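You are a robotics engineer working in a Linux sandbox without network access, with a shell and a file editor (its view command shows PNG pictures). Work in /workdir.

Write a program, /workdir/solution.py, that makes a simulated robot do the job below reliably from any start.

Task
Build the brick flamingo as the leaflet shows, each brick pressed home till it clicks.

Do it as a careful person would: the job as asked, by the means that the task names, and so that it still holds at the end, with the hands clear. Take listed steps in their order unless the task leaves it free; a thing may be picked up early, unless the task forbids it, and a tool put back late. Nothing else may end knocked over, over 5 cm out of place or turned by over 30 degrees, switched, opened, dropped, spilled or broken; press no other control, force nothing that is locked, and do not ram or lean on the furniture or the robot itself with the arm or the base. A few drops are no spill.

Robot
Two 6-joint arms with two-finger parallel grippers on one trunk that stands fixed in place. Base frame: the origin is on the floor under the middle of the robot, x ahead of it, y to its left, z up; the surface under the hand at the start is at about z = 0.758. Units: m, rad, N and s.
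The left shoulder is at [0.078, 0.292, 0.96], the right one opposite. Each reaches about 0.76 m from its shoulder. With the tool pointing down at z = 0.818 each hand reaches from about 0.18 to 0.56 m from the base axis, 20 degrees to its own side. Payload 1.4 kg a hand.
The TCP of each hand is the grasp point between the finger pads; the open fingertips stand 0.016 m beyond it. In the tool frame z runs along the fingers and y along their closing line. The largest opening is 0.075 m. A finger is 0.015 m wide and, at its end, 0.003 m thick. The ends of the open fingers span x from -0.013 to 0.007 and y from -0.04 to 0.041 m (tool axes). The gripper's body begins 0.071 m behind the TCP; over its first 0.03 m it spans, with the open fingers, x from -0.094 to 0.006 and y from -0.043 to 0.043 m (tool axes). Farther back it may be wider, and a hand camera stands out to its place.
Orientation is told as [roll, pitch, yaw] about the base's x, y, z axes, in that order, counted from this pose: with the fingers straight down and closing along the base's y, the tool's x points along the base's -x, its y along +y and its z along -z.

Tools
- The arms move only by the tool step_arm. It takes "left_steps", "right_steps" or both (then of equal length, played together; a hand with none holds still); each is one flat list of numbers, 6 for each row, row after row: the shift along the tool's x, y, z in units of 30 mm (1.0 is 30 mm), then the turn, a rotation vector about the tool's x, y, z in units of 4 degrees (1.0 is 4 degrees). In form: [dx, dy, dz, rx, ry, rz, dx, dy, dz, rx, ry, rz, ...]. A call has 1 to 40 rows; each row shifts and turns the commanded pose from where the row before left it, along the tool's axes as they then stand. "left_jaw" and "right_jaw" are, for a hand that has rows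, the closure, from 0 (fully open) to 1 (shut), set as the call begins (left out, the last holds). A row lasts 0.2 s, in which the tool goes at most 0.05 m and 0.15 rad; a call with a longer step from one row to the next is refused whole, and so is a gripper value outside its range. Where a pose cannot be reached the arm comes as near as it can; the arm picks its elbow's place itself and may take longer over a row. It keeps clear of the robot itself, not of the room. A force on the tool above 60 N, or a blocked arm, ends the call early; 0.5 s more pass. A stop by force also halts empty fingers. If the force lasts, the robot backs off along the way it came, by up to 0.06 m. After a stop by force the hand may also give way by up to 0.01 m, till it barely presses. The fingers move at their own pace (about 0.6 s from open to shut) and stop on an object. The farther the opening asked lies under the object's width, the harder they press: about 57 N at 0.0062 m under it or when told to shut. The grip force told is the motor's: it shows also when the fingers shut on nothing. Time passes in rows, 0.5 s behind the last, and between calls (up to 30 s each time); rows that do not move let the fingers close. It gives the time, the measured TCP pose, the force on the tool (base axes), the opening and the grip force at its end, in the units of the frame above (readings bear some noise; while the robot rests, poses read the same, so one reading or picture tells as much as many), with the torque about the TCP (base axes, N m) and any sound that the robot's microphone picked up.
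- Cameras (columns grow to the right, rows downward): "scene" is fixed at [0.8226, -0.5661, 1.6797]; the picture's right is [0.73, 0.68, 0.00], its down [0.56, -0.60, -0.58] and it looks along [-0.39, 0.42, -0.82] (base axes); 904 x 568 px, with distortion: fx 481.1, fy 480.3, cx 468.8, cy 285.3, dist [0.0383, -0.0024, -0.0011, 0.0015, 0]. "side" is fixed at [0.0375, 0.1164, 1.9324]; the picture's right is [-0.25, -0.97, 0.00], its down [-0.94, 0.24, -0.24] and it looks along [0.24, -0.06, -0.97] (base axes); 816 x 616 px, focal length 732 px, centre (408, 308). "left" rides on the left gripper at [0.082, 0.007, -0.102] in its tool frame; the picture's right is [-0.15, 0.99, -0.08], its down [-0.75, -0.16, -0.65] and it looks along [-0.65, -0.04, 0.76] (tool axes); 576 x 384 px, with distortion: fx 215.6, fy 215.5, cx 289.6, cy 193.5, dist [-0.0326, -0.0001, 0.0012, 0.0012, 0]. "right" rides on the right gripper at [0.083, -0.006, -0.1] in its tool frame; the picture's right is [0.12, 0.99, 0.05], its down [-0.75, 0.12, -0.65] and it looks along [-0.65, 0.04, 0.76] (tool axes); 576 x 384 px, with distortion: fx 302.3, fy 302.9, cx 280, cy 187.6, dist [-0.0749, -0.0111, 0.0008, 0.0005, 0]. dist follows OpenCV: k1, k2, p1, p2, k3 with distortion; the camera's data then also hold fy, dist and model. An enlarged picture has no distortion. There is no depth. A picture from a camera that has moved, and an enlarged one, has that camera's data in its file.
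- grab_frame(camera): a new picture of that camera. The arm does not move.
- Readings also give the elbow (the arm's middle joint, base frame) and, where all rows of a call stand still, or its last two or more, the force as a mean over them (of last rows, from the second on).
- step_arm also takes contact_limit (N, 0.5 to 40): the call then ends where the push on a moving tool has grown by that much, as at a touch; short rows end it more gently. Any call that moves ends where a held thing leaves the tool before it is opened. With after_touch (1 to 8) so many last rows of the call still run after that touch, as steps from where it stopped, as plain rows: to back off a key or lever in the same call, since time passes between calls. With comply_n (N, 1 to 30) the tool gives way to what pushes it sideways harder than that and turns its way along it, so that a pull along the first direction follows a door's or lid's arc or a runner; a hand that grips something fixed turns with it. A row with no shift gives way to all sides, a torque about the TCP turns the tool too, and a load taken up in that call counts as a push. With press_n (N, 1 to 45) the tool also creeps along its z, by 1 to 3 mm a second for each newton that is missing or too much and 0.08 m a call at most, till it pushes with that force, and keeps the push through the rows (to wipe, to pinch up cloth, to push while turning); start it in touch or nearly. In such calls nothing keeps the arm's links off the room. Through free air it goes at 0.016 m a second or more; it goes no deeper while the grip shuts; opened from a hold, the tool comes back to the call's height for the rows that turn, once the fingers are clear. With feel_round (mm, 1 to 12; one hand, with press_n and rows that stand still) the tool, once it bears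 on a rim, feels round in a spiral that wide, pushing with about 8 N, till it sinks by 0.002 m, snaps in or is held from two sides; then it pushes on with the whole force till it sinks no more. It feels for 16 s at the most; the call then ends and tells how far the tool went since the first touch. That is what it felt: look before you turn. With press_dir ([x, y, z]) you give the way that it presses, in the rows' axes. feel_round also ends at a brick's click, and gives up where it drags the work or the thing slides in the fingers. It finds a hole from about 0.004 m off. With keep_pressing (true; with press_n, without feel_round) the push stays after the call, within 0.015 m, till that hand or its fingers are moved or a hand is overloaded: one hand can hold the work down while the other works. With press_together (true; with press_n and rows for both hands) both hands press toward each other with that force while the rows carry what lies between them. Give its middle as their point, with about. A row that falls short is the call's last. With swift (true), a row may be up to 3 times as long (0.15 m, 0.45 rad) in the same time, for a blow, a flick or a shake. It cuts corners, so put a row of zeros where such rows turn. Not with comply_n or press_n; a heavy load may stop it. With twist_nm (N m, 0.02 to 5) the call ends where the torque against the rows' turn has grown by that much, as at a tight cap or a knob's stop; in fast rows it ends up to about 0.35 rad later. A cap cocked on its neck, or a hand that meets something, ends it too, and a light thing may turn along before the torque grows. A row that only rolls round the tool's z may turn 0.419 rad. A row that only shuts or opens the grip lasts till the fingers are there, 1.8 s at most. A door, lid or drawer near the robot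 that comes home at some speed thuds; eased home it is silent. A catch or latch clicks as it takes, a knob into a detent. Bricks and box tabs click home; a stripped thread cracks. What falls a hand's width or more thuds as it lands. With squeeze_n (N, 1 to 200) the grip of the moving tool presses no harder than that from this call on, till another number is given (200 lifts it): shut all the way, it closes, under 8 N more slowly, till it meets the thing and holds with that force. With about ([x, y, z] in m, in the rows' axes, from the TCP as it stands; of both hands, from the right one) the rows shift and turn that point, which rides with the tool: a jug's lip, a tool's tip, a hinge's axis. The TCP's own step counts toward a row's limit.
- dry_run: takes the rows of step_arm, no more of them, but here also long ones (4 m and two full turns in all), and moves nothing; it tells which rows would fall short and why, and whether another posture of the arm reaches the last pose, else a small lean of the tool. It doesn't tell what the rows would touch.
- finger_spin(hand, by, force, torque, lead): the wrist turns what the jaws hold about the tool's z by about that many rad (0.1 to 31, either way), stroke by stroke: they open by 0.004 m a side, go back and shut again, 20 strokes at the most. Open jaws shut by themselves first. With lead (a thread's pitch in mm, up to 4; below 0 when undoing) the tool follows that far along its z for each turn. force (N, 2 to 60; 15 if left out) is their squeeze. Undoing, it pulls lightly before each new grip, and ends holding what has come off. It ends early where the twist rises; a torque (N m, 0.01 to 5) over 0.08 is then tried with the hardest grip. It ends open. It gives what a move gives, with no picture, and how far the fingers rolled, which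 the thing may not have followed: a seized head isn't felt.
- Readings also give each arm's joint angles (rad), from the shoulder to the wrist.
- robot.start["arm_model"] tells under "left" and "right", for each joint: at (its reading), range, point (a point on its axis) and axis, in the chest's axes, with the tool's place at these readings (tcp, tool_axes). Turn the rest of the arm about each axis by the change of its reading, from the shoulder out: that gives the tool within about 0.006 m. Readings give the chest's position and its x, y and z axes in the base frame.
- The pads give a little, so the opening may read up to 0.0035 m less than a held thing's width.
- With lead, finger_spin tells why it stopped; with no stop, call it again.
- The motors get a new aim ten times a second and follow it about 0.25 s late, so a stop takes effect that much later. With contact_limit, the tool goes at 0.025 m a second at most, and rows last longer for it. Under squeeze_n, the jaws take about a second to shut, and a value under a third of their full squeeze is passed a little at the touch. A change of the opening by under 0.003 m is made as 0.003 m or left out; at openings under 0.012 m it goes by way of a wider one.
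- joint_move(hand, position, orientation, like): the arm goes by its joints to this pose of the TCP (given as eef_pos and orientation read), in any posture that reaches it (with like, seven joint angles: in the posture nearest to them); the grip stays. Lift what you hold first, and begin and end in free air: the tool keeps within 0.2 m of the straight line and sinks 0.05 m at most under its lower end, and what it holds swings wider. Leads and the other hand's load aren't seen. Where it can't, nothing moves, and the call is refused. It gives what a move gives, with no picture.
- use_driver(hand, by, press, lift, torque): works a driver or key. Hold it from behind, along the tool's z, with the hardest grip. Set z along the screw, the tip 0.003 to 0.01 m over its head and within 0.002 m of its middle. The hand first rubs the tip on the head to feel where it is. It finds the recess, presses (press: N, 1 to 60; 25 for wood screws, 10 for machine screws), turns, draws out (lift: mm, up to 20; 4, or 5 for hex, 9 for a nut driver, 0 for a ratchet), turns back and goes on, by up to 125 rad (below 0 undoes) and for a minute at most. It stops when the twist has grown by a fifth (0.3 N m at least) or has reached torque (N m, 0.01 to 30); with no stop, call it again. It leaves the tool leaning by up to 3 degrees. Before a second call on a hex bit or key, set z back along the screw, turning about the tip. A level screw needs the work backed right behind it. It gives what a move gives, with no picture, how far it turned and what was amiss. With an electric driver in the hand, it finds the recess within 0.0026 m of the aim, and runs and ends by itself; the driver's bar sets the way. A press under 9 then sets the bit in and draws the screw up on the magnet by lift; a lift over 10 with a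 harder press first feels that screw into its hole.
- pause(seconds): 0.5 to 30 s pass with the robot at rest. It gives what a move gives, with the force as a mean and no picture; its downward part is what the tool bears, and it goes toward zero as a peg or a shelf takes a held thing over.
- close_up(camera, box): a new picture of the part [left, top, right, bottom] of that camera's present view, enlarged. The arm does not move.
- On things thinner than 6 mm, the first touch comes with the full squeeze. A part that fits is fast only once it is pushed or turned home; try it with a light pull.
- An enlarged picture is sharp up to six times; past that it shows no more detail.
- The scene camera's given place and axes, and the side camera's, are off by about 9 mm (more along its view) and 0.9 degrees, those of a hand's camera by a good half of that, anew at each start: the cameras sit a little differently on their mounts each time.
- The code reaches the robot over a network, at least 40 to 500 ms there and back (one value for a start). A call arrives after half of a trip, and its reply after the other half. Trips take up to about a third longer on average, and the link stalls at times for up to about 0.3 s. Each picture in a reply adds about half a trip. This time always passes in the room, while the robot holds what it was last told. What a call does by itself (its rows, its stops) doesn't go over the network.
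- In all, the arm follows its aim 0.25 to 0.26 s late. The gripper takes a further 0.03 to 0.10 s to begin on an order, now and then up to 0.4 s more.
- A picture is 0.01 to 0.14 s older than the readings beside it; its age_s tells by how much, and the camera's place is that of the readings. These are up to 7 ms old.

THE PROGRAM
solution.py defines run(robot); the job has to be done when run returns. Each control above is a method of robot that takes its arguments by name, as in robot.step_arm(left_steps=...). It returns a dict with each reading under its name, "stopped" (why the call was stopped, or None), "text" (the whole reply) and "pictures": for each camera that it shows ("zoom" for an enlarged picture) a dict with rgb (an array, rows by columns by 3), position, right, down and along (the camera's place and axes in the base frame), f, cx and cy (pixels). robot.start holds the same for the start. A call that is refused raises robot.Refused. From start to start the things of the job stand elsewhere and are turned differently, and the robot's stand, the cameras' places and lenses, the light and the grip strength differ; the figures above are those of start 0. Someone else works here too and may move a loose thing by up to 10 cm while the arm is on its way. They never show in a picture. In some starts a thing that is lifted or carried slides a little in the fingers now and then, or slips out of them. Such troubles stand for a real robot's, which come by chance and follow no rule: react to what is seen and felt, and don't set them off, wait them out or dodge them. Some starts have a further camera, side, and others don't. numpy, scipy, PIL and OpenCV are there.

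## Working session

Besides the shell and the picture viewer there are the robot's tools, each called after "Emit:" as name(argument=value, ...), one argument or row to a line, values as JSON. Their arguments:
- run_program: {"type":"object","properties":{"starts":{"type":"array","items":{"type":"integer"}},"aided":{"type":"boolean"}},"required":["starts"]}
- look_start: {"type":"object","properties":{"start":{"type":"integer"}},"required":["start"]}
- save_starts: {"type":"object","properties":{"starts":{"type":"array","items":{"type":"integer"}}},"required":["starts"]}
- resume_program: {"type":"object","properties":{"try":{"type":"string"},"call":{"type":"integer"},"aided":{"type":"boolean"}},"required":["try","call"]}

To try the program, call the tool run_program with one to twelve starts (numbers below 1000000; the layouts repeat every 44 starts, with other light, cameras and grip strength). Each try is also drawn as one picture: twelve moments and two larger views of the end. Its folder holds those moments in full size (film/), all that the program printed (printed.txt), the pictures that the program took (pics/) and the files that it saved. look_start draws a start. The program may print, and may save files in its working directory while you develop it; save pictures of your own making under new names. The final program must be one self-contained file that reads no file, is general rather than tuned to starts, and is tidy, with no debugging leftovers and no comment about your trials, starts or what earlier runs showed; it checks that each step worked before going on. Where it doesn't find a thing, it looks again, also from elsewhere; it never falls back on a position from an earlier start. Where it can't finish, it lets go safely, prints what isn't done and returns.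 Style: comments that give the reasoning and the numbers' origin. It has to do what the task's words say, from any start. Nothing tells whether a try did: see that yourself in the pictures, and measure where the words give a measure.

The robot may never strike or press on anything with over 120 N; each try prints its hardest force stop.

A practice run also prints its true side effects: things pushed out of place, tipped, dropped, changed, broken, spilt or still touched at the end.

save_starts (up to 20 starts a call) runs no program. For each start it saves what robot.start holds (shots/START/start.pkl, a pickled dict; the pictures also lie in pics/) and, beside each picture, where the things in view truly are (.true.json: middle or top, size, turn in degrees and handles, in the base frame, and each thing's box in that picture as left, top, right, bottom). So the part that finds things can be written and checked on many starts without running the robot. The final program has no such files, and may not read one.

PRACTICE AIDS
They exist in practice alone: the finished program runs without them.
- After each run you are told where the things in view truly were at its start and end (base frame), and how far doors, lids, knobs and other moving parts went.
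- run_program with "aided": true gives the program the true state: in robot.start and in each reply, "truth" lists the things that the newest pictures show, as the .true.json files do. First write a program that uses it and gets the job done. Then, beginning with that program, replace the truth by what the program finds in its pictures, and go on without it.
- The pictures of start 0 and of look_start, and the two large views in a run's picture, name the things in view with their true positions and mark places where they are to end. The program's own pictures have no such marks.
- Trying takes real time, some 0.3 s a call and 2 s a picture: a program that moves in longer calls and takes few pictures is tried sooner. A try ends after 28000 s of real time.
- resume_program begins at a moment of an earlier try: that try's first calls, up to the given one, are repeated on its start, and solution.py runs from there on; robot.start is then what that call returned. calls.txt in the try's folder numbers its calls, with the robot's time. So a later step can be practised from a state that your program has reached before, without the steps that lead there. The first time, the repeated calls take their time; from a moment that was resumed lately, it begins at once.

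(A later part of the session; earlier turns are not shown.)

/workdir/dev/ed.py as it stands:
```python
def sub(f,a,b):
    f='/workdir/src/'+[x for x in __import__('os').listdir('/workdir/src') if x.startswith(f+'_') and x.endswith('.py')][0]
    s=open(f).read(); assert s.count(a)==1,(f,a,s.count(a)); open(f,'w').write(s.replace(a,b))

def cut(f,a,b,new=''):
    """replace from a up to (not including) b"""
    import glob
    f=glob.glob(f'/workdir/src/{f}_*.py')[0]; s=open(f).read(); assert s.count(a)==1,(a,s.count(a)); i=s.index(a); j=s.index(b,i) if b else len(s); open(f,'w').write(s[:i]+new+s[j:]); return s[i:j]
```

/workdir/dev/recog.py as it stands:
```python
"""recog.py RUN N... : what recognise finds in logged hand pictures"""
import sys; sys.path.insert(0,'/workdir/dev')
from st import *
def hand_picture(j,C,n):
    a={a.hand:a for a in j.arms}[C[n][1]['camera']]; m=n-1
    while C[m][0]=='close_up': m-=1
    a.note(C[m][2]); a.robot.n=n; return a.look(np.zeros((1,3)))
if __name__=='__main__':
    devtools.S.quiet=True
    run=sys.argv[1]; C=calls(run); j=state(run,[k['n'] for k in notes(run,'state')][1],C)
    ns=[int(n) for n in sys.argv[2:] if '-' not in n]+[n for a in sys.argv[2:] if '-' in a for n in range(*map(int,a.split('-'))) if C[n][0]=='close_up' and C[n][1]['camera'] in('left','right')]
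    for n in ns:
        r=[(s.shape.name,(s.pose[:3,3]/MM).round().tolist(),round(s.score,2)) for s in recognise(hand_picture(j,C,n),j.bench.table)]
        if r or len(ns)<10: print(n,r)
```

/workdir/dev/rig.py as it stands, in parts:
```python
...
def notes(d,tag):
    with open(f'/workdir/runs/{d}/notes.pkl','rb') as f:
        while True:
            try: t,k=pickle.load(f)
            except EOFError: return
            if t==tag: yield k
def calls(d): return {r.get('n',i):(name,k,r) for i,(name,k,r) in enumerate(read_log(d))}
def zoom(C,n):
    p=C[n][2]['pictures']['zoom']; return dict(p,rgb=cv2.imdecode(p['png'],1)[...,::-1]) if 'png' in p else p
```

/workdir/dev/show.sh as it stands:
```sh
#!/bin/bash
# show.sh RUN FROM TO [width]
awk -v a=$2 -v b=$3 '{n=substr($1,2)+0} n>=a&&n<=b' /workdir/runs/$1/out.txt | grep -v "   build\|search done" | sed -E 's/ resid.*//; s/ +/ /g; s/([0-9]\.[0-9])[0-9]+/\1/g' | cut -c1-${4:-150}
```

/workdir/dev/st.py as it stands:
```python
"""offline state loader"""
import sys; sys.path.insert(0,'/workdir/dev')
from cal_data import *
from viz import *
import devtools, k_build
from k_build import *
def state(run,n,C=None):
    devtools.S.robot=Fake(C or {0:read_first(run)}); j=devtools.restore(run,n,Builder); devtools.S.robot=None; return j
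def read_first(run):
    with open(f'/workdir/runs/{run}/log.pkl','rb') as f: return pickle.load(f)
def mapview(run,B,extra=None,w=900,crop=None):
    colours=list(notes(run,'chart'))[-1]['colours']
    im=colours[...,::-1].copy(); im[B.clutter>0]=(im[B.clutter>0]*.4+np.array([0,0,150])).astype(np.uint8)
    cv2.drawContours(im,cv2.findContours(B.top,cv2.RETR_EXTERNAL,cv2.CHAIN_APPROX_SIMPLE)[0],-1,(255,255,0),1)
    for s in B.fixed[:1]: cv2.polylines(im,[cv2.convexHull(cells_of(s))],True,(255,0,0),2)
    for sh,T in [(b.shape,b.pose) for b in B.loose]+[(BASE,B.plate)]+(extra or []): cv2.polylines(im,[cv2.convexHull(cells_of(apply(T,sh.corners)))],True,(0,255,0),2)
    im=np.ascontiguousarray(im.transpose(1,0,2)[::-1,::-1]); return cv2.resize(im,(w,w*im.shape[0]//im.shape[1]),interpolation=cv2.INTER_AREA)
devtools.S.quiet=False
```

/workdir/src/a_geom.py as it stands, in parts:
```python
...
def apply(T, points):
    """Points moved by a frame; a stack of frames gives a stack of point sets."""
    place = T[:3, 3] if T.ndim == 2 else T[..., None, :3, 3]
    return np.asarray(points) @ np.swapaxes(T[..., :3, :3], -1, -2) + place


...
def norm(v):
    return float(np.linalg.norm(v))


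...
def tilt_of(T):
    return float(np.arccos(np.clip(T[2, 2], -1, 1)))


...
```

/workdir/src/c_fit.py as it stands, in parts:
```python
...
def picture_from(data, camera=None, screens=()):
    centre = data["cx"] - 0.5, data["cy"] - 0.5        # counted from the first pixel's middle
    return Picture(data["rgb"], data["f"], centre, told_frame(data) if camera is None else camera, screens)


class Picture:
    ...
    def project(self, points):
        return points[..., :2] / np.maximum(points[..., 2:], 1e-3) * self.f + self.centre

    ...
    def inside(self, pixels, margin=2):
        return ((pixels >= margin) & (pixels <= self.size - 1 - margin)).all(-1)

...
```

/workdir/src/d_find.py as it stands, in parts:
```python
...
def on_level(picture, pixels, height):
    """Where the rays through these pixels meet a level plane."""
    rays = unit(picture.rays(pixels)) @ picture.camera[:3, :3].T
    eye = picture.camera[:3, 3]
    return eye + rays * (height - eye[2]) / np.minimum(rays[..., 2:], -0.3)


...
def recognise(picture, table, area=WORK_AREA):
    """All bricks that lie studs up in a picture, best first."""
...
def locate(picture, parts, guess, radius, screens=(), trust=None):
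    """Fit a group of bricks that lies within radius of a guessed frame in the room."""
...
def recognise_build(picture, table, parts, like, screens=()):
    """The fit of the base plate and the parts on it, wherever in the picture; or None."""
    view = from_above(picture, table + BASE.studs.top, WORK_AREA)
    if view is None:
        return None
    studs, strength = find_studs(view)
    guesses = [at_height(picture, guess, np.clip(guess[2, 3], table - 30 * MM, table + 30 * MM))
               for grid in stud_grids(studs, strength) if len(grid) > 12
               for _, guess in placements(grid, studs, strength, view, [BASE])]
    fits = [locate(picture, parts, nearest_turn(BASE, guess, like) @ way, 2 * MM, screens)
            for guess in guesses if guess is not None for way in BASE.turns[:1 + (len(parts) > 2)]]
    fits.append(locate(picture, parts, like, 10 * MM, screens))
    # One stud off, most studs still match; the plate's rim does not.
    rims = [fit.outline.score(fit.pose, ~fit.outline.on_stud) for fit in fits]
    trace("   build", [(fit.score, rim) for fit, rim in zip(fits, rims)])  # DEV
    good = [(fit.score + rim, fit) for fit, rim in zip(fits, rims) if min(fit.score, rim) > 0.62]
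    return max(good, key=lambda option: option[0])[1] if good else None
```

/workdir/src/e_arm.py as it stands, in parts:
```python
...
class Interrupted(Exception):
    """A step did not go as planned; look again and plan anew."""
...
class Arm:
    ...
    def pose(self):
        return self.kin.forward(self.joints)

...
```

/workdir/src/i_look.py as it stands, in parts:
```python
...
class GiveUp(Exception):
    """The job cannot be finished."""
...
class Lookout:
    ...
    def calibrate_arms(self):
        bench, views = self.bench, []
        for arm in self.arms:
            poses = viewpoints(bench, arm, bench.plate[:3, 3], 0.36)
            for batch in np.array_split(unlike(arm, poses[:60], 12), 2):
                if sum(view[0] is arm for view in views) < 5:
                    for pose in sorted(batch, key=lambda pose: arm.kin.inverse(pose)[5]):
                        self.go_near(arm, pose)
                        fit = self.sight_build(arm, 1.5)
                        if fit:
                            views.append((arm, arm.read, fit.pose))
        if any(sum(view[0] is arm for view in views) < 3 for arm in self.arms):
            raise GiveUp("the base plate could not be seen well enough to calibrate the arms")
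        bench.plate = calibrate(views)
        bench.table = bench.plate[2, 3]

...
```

View /tmp/p.png

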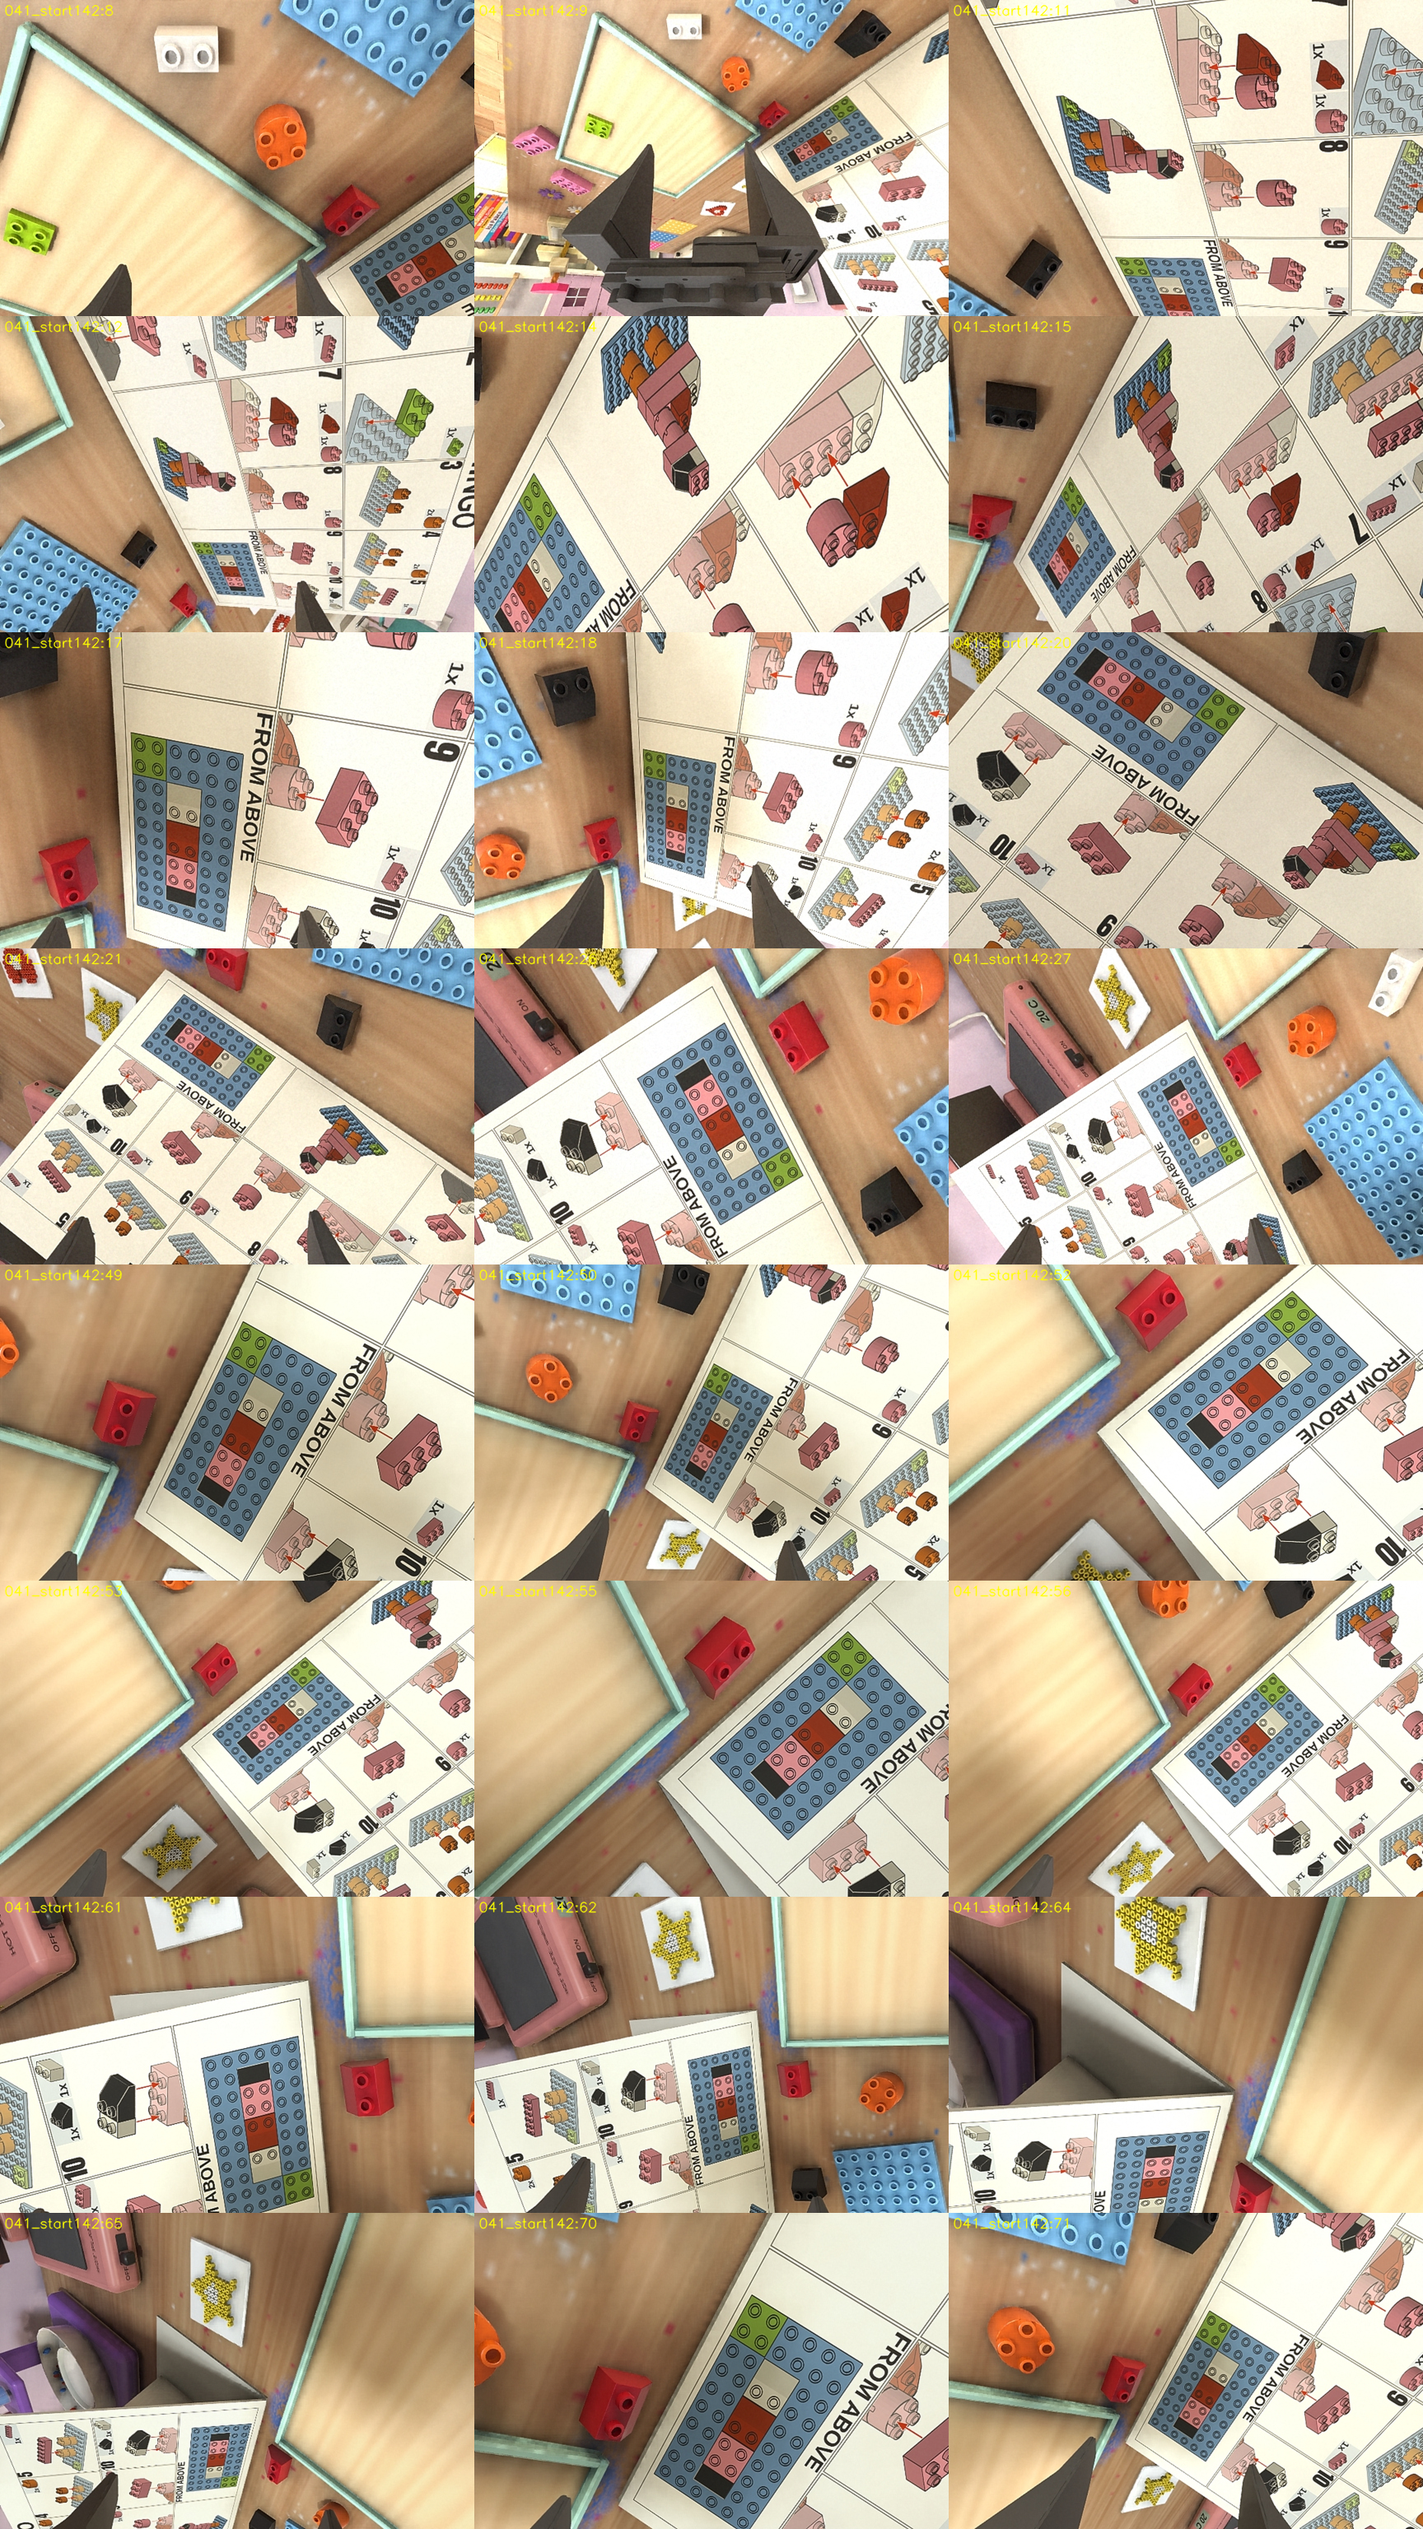

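```bash
cd /workdir && python3 - <<'E'
import sys; sys.path.insert(0,'dev')
from ed import *
sub('d','''    fits.append(locate(picture, parts, like, 10 * MM, screens))
''','''    fits.append(locate(picture, parts, like, 10 * MM, screens))
    fits = [fit for fit in fits if tilt_of(picture.camera @ fit.pose) < 35 * DEG]      # not its drawing on the leaflet
''')
sub('i','raise GiveUp("the base plate could not be seen well enough to calibrate the arms")','raise Interrupted("the base plate was not seen well enough to calibrate the arms")')
E
for r in 134:340 144:310; do dev/show.sh 041_start${r%:*} 60 ${r#*:} 150 | grep -v "measure\|again" | tail -12; done; dev/show.sh 041_start135 383 426 170 | grep -v measure
```

```text
#316 hold 0.8 [0.1 0.1 0.3 -0.9 0.1 -0.1] 30.7
#316 deliver [1.1 inf inf 1.1] inf
#318 attach left green 2x2 plate [-0.7 1.1 -0.7 -0.5 0.1 0.8] lean 10.9
#320 hold 0.9 [0.0 -0.1 0.1 -0.0 -0.0 -0.0] 30.7
#323 hover 0 miss 5.3 [-3.2 -4.2 4.2 -0.3 0.7 -0.1]
#325 hover 1 miss 1.6 [-0.7 -1.4 4.1 0.1 0.3 -0.1]
#327 hover 2 miss 1.7 [1.3 1.1 4.0 -0.1 -0.2 -0.0]
#329 hover 3 miss 1.6 [-0.8 1.3 4.1 -0.0 0.1 0.0]
#331 hover 4 miss 0.8 [0.1 0.7 4.2 0.0 -0.2 0.1]
#332 landed
#334 press 12 
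#336 press 26 
#99 new white slope [368 128 753] 159 0
#101 new white 1x2 brick [535 163 752] 89.5 0
#103 new green 2x2 plate [447 314 758] -141 0
#103 new pink round brick [503 311 759] -4.3 0
#105 new orange round brick [390 321 758] -134 0
#107 new black slope [252 371 754] -153 0
#309 new pink 2x6 brick [431 498 753] -178 0
#309 facing [0.2 0.3 0.3 0.3 0.3 1.0 0.9 1.1 0.6 1.5 0.9 1.2 1.3 1.2 2.1]
#309 facing [0.6 0.4 0.3 0.4 0.3 0.8 1.1 0.8 0.5 1.2 0.6 1.8 1.9 2.0 1.9]
#309 -- state, built 0 t 390 cpu 40.4
#309 slide plan 0.4 [-20 -50 0.0] 0.4 9.3 0
#309 slide [-20 -50 0.0] right 1.8 [8.0 -8.0 14] 0
#383 down 0.8 [-1.0 -0.2 -0.2] [-1.5 0.9 2.5]
#387 settled [-1.0 -0.2 -0.6]
#388 gently 31.6
#389 firmly 30.8 55.7
#391 hold 0.8 [0.3 -0.0 1.0 0.0 0.5 -0.6] 30.8
#391 deliver [0.8 inf] inf
#393 attach left pink 2x4 brick [-0.4 0.8 -0.4 -0.5 -0.0 -0.1] lean 9.4
#395 hold 0.8 [0.0 0.0 0.0 0.0 0.2 -0.0] 30.8
#398 hover 0 miss 9.0 [8.5 -2.4 4.2 -0.2 -1.2 0.3]
#400 hover 1 miss 3.1 [3.0 0.6 4.1 0.1 -0.0 -0.1]
#402 hover 2 miss 1.8 [1.7 -0.5 4.1 -0.1 -0.1 0.0]
#404 hover 3 miss 2.0 [2.0 -0.1 4.2 0.1 -0.0 -0.2]
#406 hover 4 miss 1.9 [1.8 0.2 4.1 -0.0 -0.0 -0.3]
#408 hover 5 miss 1.7 [1.5 -0.5 4.2 0.0 0.0 -0.2]
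#410 hover 6 miss 2.0 [1.8 -0.4 4.2 -0.2 0.3 -0.4]
#412 hover 7 miss 2.4 [2.4 -0.1 4.1 0.1 -0.3 -0.0]
#414 hover 8 miss 1.7 [1.6 -0.2 4.2 -0.0 0.0 0.0]
#416 hover 9 miss 1.8 [1.6 0.3 4.2 -0.0 0.0 -0.2]
#418 hover 10 miss 2.1 [1.9 0.5 4.2 -0.0 -0.1 -0.4]
#420 hover 11 miss 1.7 [1.5 -0.5 4.1 -0.0 0.2 -0.2]
#422 hover 12 miss 1.9 [1.9 0.1 4.1 0.1 0.0 -0.1]
#424 hover 13 miss 3.0 [3.0 0.0 4.1 0.0 -0.3 -0.0]
#424 INTERRUPTED the pink 2x4 brick could not be lined up with its studs
#425 -- state, built 7 t 823 cpu 59.7
#426 hold 0.8 [-0.8 -0.0 -0.7 -0.1 0.2 0.2] 30.6
#426 deliver [4.9 inf] 9.2
```

```bash
cd /workdir && grep -a -A40 "^#395" runs/041_start135/out.txt | cut -c1-220 | head -60
```

```text
#395    hold 0.8 [0.09 0.09 0.06 0.02 0.22 -0.04] 30.8
#396    measure 0.818 0.884 off [11 0.20 31 -0.26 0.64 -0.15] slip [-0.03 0.08 0.14] place [-1.11 -0.36 1.30 0.19] F 1.6
#398    measure 0.793 0.89 off [7.52 -3.00 7.96 -0.29 -0.72 0.34] slip [0.03 -0.03 -0.01] place [0.18 3.28 -1.25 -0.44] F -1
#398    hover 0 miss 9.06 [8.57 -2.48 4.20 -0.20 -1.20 0.30] resid [4.11 -11 12 -1.38 10 5.88]
#400    measure 0.736 0.875 off [2.40 0.17 6.34 0.14 0.25 -0.06] slip [0.84 -0.89 -0.02] place [-0.31 0.08 0.36 0.05] F -0.7
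#400    hover 1 miss 3.1 [3.00 0.60 4.11 0.19 -0.03 -0.10] resid [5.19 -19 26 -5.16 5.96 4.23]
#402    measure 0.755 0.883 off [0.93 -1.00 7.26 -0.25 0.24 0.12] slip [0.00 -0.01 -0.02] place [-2.02 0.01 0.06 0.19] F -0.3
#402    hover 2 miss 1.89 [1.78 -0.53 4.10 -0.18 -0.16 0.08] resid [4.84 -10 13 4.64 10 8.32]
#404    measure 0.756 0.877 off [0.82 -0.65 8.58 0.05 0.51 -0.16] slip [-0.02 0.01 -0.02] place [-1.14 -0.07 -0.25 0.20] F -0.2
#404    hover 3 miss 2.07 [2.00 -0.12 4.28 0.15 -0.03 -0.20] resid [6.21 -14 17 2.36 6.91 6.64]
#406    measure 0.758 0.875 off [0.79 -0.24 7.97 -0.11 0.45 -0.29] slip [0.01 -0.02 -0.02] place [-1.97 0.34 0.09 0.35] F -0.6
#406    hover 4 miss 1.98 [1.85 0.25 4.11 -0.03 -0.03 -0.32] resid [4.28 -12 13 3.44 8.34 9.39]
#408    measure 0.757 0.871 off [0.80 -0.97 6.94 -0.02 0.39 -0.24] slip [0.02 -0.02 -0.02] place [-0.71 -0.16 -0.01 0.14] F -1.7
#408    hover 5 miss 1.74 [1.53 -0.52 4.21 0.04 0.05 -0.28] resid [6.01 -12 17 0.88 7.46 6.65]
#410    measure 0.771 0.877 off [0.74 -0.92 8.12 -0.31 0.85 -0.45] slip [-0.00 -0.00 -0.02] place [-2.65 0.95 0.01 0.38] F -0.3
#410    hover 6 miss 2.06 [1.80 -0.43 4.23 -0.23 0.37 -0.49] resid [3.03 -16 22 -8.04 11 8.42]
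#412    measure 0.771 0.874 off [1.30 -0.59 8.31 0.09 0.18 -0.03] slip [0.00 -0.01 -0.02] place [-0.55 -0.01 0.06 -0.01] F -0.9
#412    hover 7 miss 2.44 [2.42 -0.10 4.19 0.17 -0.33 -0.06] resid [4.74 -12 13 4.69 7.29 8.22]
#414    measure 0.772 0.87 off [0.87 -0.67 7.21 -0.08 0.39 0.07] slip [-0.01 0.00 -0.02] place [-1.03 -0.20 0.16 0.13] F -0.9
#414    hover 8 miss 1.7 [1.67 -0.22 4.23 -0.02 0.02 0.03] resid [4.89 -15 21 -2.11 9.39 11]
#416    measure 0.755 0.879 off [0.76 -0.12 7.69 -0.07 0.44 -0.25] slip [0.02 -0.02 -0.02] place [-1.48 0.09 -0.00 0.22] F -0.9
#416    hover 9 miss 1.84 [1.69 0.34 4.24 -0.01 0.02 -0.29] resid [3.66 -13 16 0.85 9.57 10]
#418    measure 0.781 0.873 off [0.73 0.03 8.66 -0.11 0.39 -0.41] slip [-0.01 0.01 -0.01] place [-1.87 -0.20 -0.07 0.29] F -0.4
#418    hover 10 miss 2.18 [1.92 0.52 4.27 -0.03 -0.14 -0.45] resid [3.04 -9.70 7.13 6.93 9.37 9.22]
#420    measure 0.79 0.88 off [0.74 -0.96 7.13 -0.14 0.60 -0.25] slip [-0.01 -0.00 -0.01] place [-0.98 0.24 0.08 0.16] F -1.4
#420    hover 11 miss 1.76 [1.55 -0.51 4.12 -0.08 0.23 -0.29] resid [3.52 -16 22 -5.11 10 8.29]
#422    measure 0.771 0.88 off [0.80 -0.31 8.28 0.02 0.51 -0.07] slip [0.01 -0.02 -0.01] place [-1.33 -0.00 0.01 0.08] F -1
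#422    hover 12 miss 1.97 [1.93 0.17 4.10 0.10 0.00 -0.11] resid [4.18 -15 18 -1.24 6.93 8.95]
#424    measure 0.764 0.891 off [2.00 -0.40 7.86 -0.04 0.10 0.00] slip [-0.01 0.01 -0.01] place [-0.67 0.09 0.16 0.20] F -0.8
#424    hover 13 miss 3.01 [3.00 0.06 4.15 0.03 -0.36 -0.04] resid [4.09 -19 26 -0.70 8.61 12]
#424 INTERRUPTED the pink 2x4 brick could not be lined up with its studs
#425 -- state, built 7 t 823 cpu 59.7
#426    hold 0.812 [-0.87 -0.05 -0.78 -0.13 0.20 0.21] 30.6
#426 deliver [4.92 inf] 9.24
#428    build ((0.523 0.504) (0.563 0.521) (0.556 0.48) (0.55 0.476) (0.877 0.97) (0.743 0.805) (0.877 0.969))
#428 attach left pink 2x4 brick [-0.43 0.97 -0.63 -0.49 -0.02 -0.13] lean 9.11
#430    hold 0.822 [-0.04 0.07 -0.08 0.15 0.01 -0.06] 30.6
#431    measure 0.797 0.885 off [10 4.63 31 -0.21 0.10 -0.09] slip [-0.04 0.04 0.14] place [0.19 -2.06 0.04 0.06] F 1.2
#433    measure 0.829 0.882 off [7.72 -2.09 7.28 -0.25 -0.68 0.32] slip [-0.00 0.00 -0.00] place [-0.24 2.82 -0.72 -0.26] F -0.8
#433    hover 0 miss 8.8 [8.53 -1.65 4.31 -0.20 -1.05 0.28] resid [3.64 -14 17 -4.63 8.74 9.31]
#435    measure 0.834 0.878 off [-0.03 0.36 8.37 -0.03 0.45 0.23] slip [-0.00 0.00 -0.00] place [-0.20 -0.24 0.17 -0.08] F -1.2
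```

```bash
cd /workdir && grep -a "new \|search" runs/041_start134/out.txt | head -20;  cat > /tmp/g.py <<'E'
import sys; sys.path.insert(0,'/workdir/dev')
from recog import *
devtools.S.quiet=True
run=sys.argv[1]; P=np.array(sys.argv[2:4],float); C=calls(run); n0=[k['n'] for k in notes(run,'state')][1]; j=state(run,n0,C)
cams={c.name:c for c in j.cameras}
for n in range(55,min(n0,330)+1):
    if C[n][0]=='close_up':
        c=C[n][1]['camera']; p=picture_from(zoom(C,n),cams[c].camera) if c in cams else hand_picture(j,C,n)
        if p.inside(p.project(apply(inv(p.camera),np.r_[P,.77])[None])).all():
            print(n,c,(on_level(p,p.size/2,.757)*1000).round(),[(s.shape.name,(s.pose[:3,3]/MM).round().tolist(),round(s.score,2)) for s in recognise(p,j.bench.table) if norm(s.pose[:2,3]-P)<.07])
E
python3 /tmp/g.py 041_start144 .433 .494
```

```text
#80    new orange round brick [382 -589 758] -132 0
#82    new pink 2x2 plate [298 -586 759] -169 0
#84    new pink 2x4 brick [591 -570 761] -77.7 0
#86    new red slope [404 -456 761] 88.2 0
#88    new pink round brick [606 -432 758] -122 0
#90    new black slope [368 -122 755] 149 6.76
#92    new orange round brick [564 -122 757] -110 0
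#94    new orange round brick [461 -10 759] -94.6 0
#96    new white slope [550 0.88 760] -68.2 0
#102    new white 1x2 brick [332 61 756] 19 0
#104    new orange round brick [614 157 755] -108 0
#106    new green 2x2 plate [479 197 759] -97.1 0
#110    new pink round brick [343 245 756] -34.2 0
#135    new pink 2x6 brick [536 230 759] -98.2 0
#304    new pink 2x3 brick [379 6.52 757] -0.00647 0
#304 search done, missing ()
#304 search done, missing ()
#363 search done, missing ()
#393 search done, missing ()
#424 search done, missing ()
56 left [966. 231. 757.] []
58 left [498. 259. 757.] []
60 left [383. 587. 757.] []
62 left [727. 888. 757.] [('pink 2x6 brick', [430.0, 500.0, 750.0], 0.52)]
69 scene [334. 511. 757.] [('pink 2x6 brick', [428.0, 500.0, 753.0], 0.9)]
73 scene [511. 303. 757.] [('pink 2x6 brick', [428.0, 500.0, 753.0], 0.87)]
74 scene [360. 492. 757.] [('pink 2x6 brick', [428.0, 500.0, 753.0], 0.91)]
79 scene [444. 382. 757.] [('pink 2x6 brick', [428.0, 500.0, 753.0], 0.89)]
109 left [402. 505. 757.] [('pink 2x6 brick', [429.0, 497.0, 753.0], 0.96)]
111 left [418. 505. 757.] [('pink 2x6 brick', [431.0, 497.0, 754.0], 0.94)]
116 side [355. 391. 757.] [('pink 2x3 brick', [415.0, 495.0, 742.0], 0.65)]
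121 side [522. 493. 757.] [('pink 2x3 brick', [415.0, 496.0, 740.0], 0.65)]
134 left [401. 480. 757.] [('pink 2x6 brick', [430.0, 495.0, 752.0], 1.0)]
136 left [401. 480. 757.] [('pink 2x6 brick', [430.0, 498.0, 752.0], 0.99)]
256 left [432. 426. 757.] [('pink 2x4 brick', [445.0, 496.0, 754.0], 0.81)]
268 left [430. 563. 757.] [('pink 2x6 brick', [430.0, 498.0, 754.0], 0.92)]
293 scene [334. 511. 757.] [('pink 2x6 brick', [428.0, 500.0, 753.0], 0.9)]
297 scene [511. 303. 757.] [('pink 2x6 brick', [428.0, 500.0, 753.0], 0.87)]
298 scene [360. 492. 757.] [('pink 2x6 brick', [428.0, 500.0, 753.0], 0.91)]
303 scene [444. 382. 757.] [('pink 2x6 brick', [428.0, 500.0, 753.0], 0.89)]
309 left [411. 508. 757.] [('pink 2x6 brick', [431.0, 498.0, 753.0], 0.86)]
```

```bash
cd /workdir && python3 /tmp/g.py 041_start134 .383 .008
```

```text
55 left [902. 248. 757.] [('pink 2x3 brick', [379.0, 16.0, 751.0], 0.51)]
57 left [484. 266. 757.] []
65 scene [ 305. -308.  757.] []
66 scene [301. -16. 757.] [('pink 2x3 brick', [360.0, 7.0, 760.0], 1.06), ('orange round brick', [435.0, -9.0, 757.0], 0.96)]
71 scene [502. -20. 757.] [('pink 2x3 brick', [360.0, 7.0, 760.0], 1.06), ('orange round brick', [435.0, -10.0, 758.0], 0.93)]
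90 right [ 330. -129.  757.] [('pink 2x3 brick', [381.0, 9.0, 758.0], 0.99)]
94 right [432. -17. 757.] [('pink 2x3 brick', [386.0, 10.0, 760.0], 0.87)]
98 right [347.   3. 757.] [('pink 2x3 brick', [383.0, 11.0, 759.0], 0.92)]
113 side [308.  27. 757.] []
114 side [361. 167. 757.] []
115 side [556. 130. 757.] []
118 side [508.  25. 757.] []
215 right [309.   4. 757.] [('pink 2x3 brick', [382.0, 9.0, 759.0], 0.85)]
217 right [422.  10. 757.] [('pink 2x3 brick', [384.0, 8.0, 759.0], 0.88)]
289 scene [ 305. -308.  757.] []
290 scene [301. -16. 757.] [('pink 2x3 brick', [360.0, 7.0, 760.0], 1.06), ('orange round brick', [435.0, -9.0, 758.0], 0.96)]
295 scene [502. -20. 757.] [('pink 2x3 brick', [360.0, 7.0, 760.0], 1.06), ('orange round brick', [435.0, -9.0, 758.0], 0.93)]
304 left [353.   5. 757.] [('pink 2x3 brick', [379.0, 7.0, 757.0], 0.8)]
```

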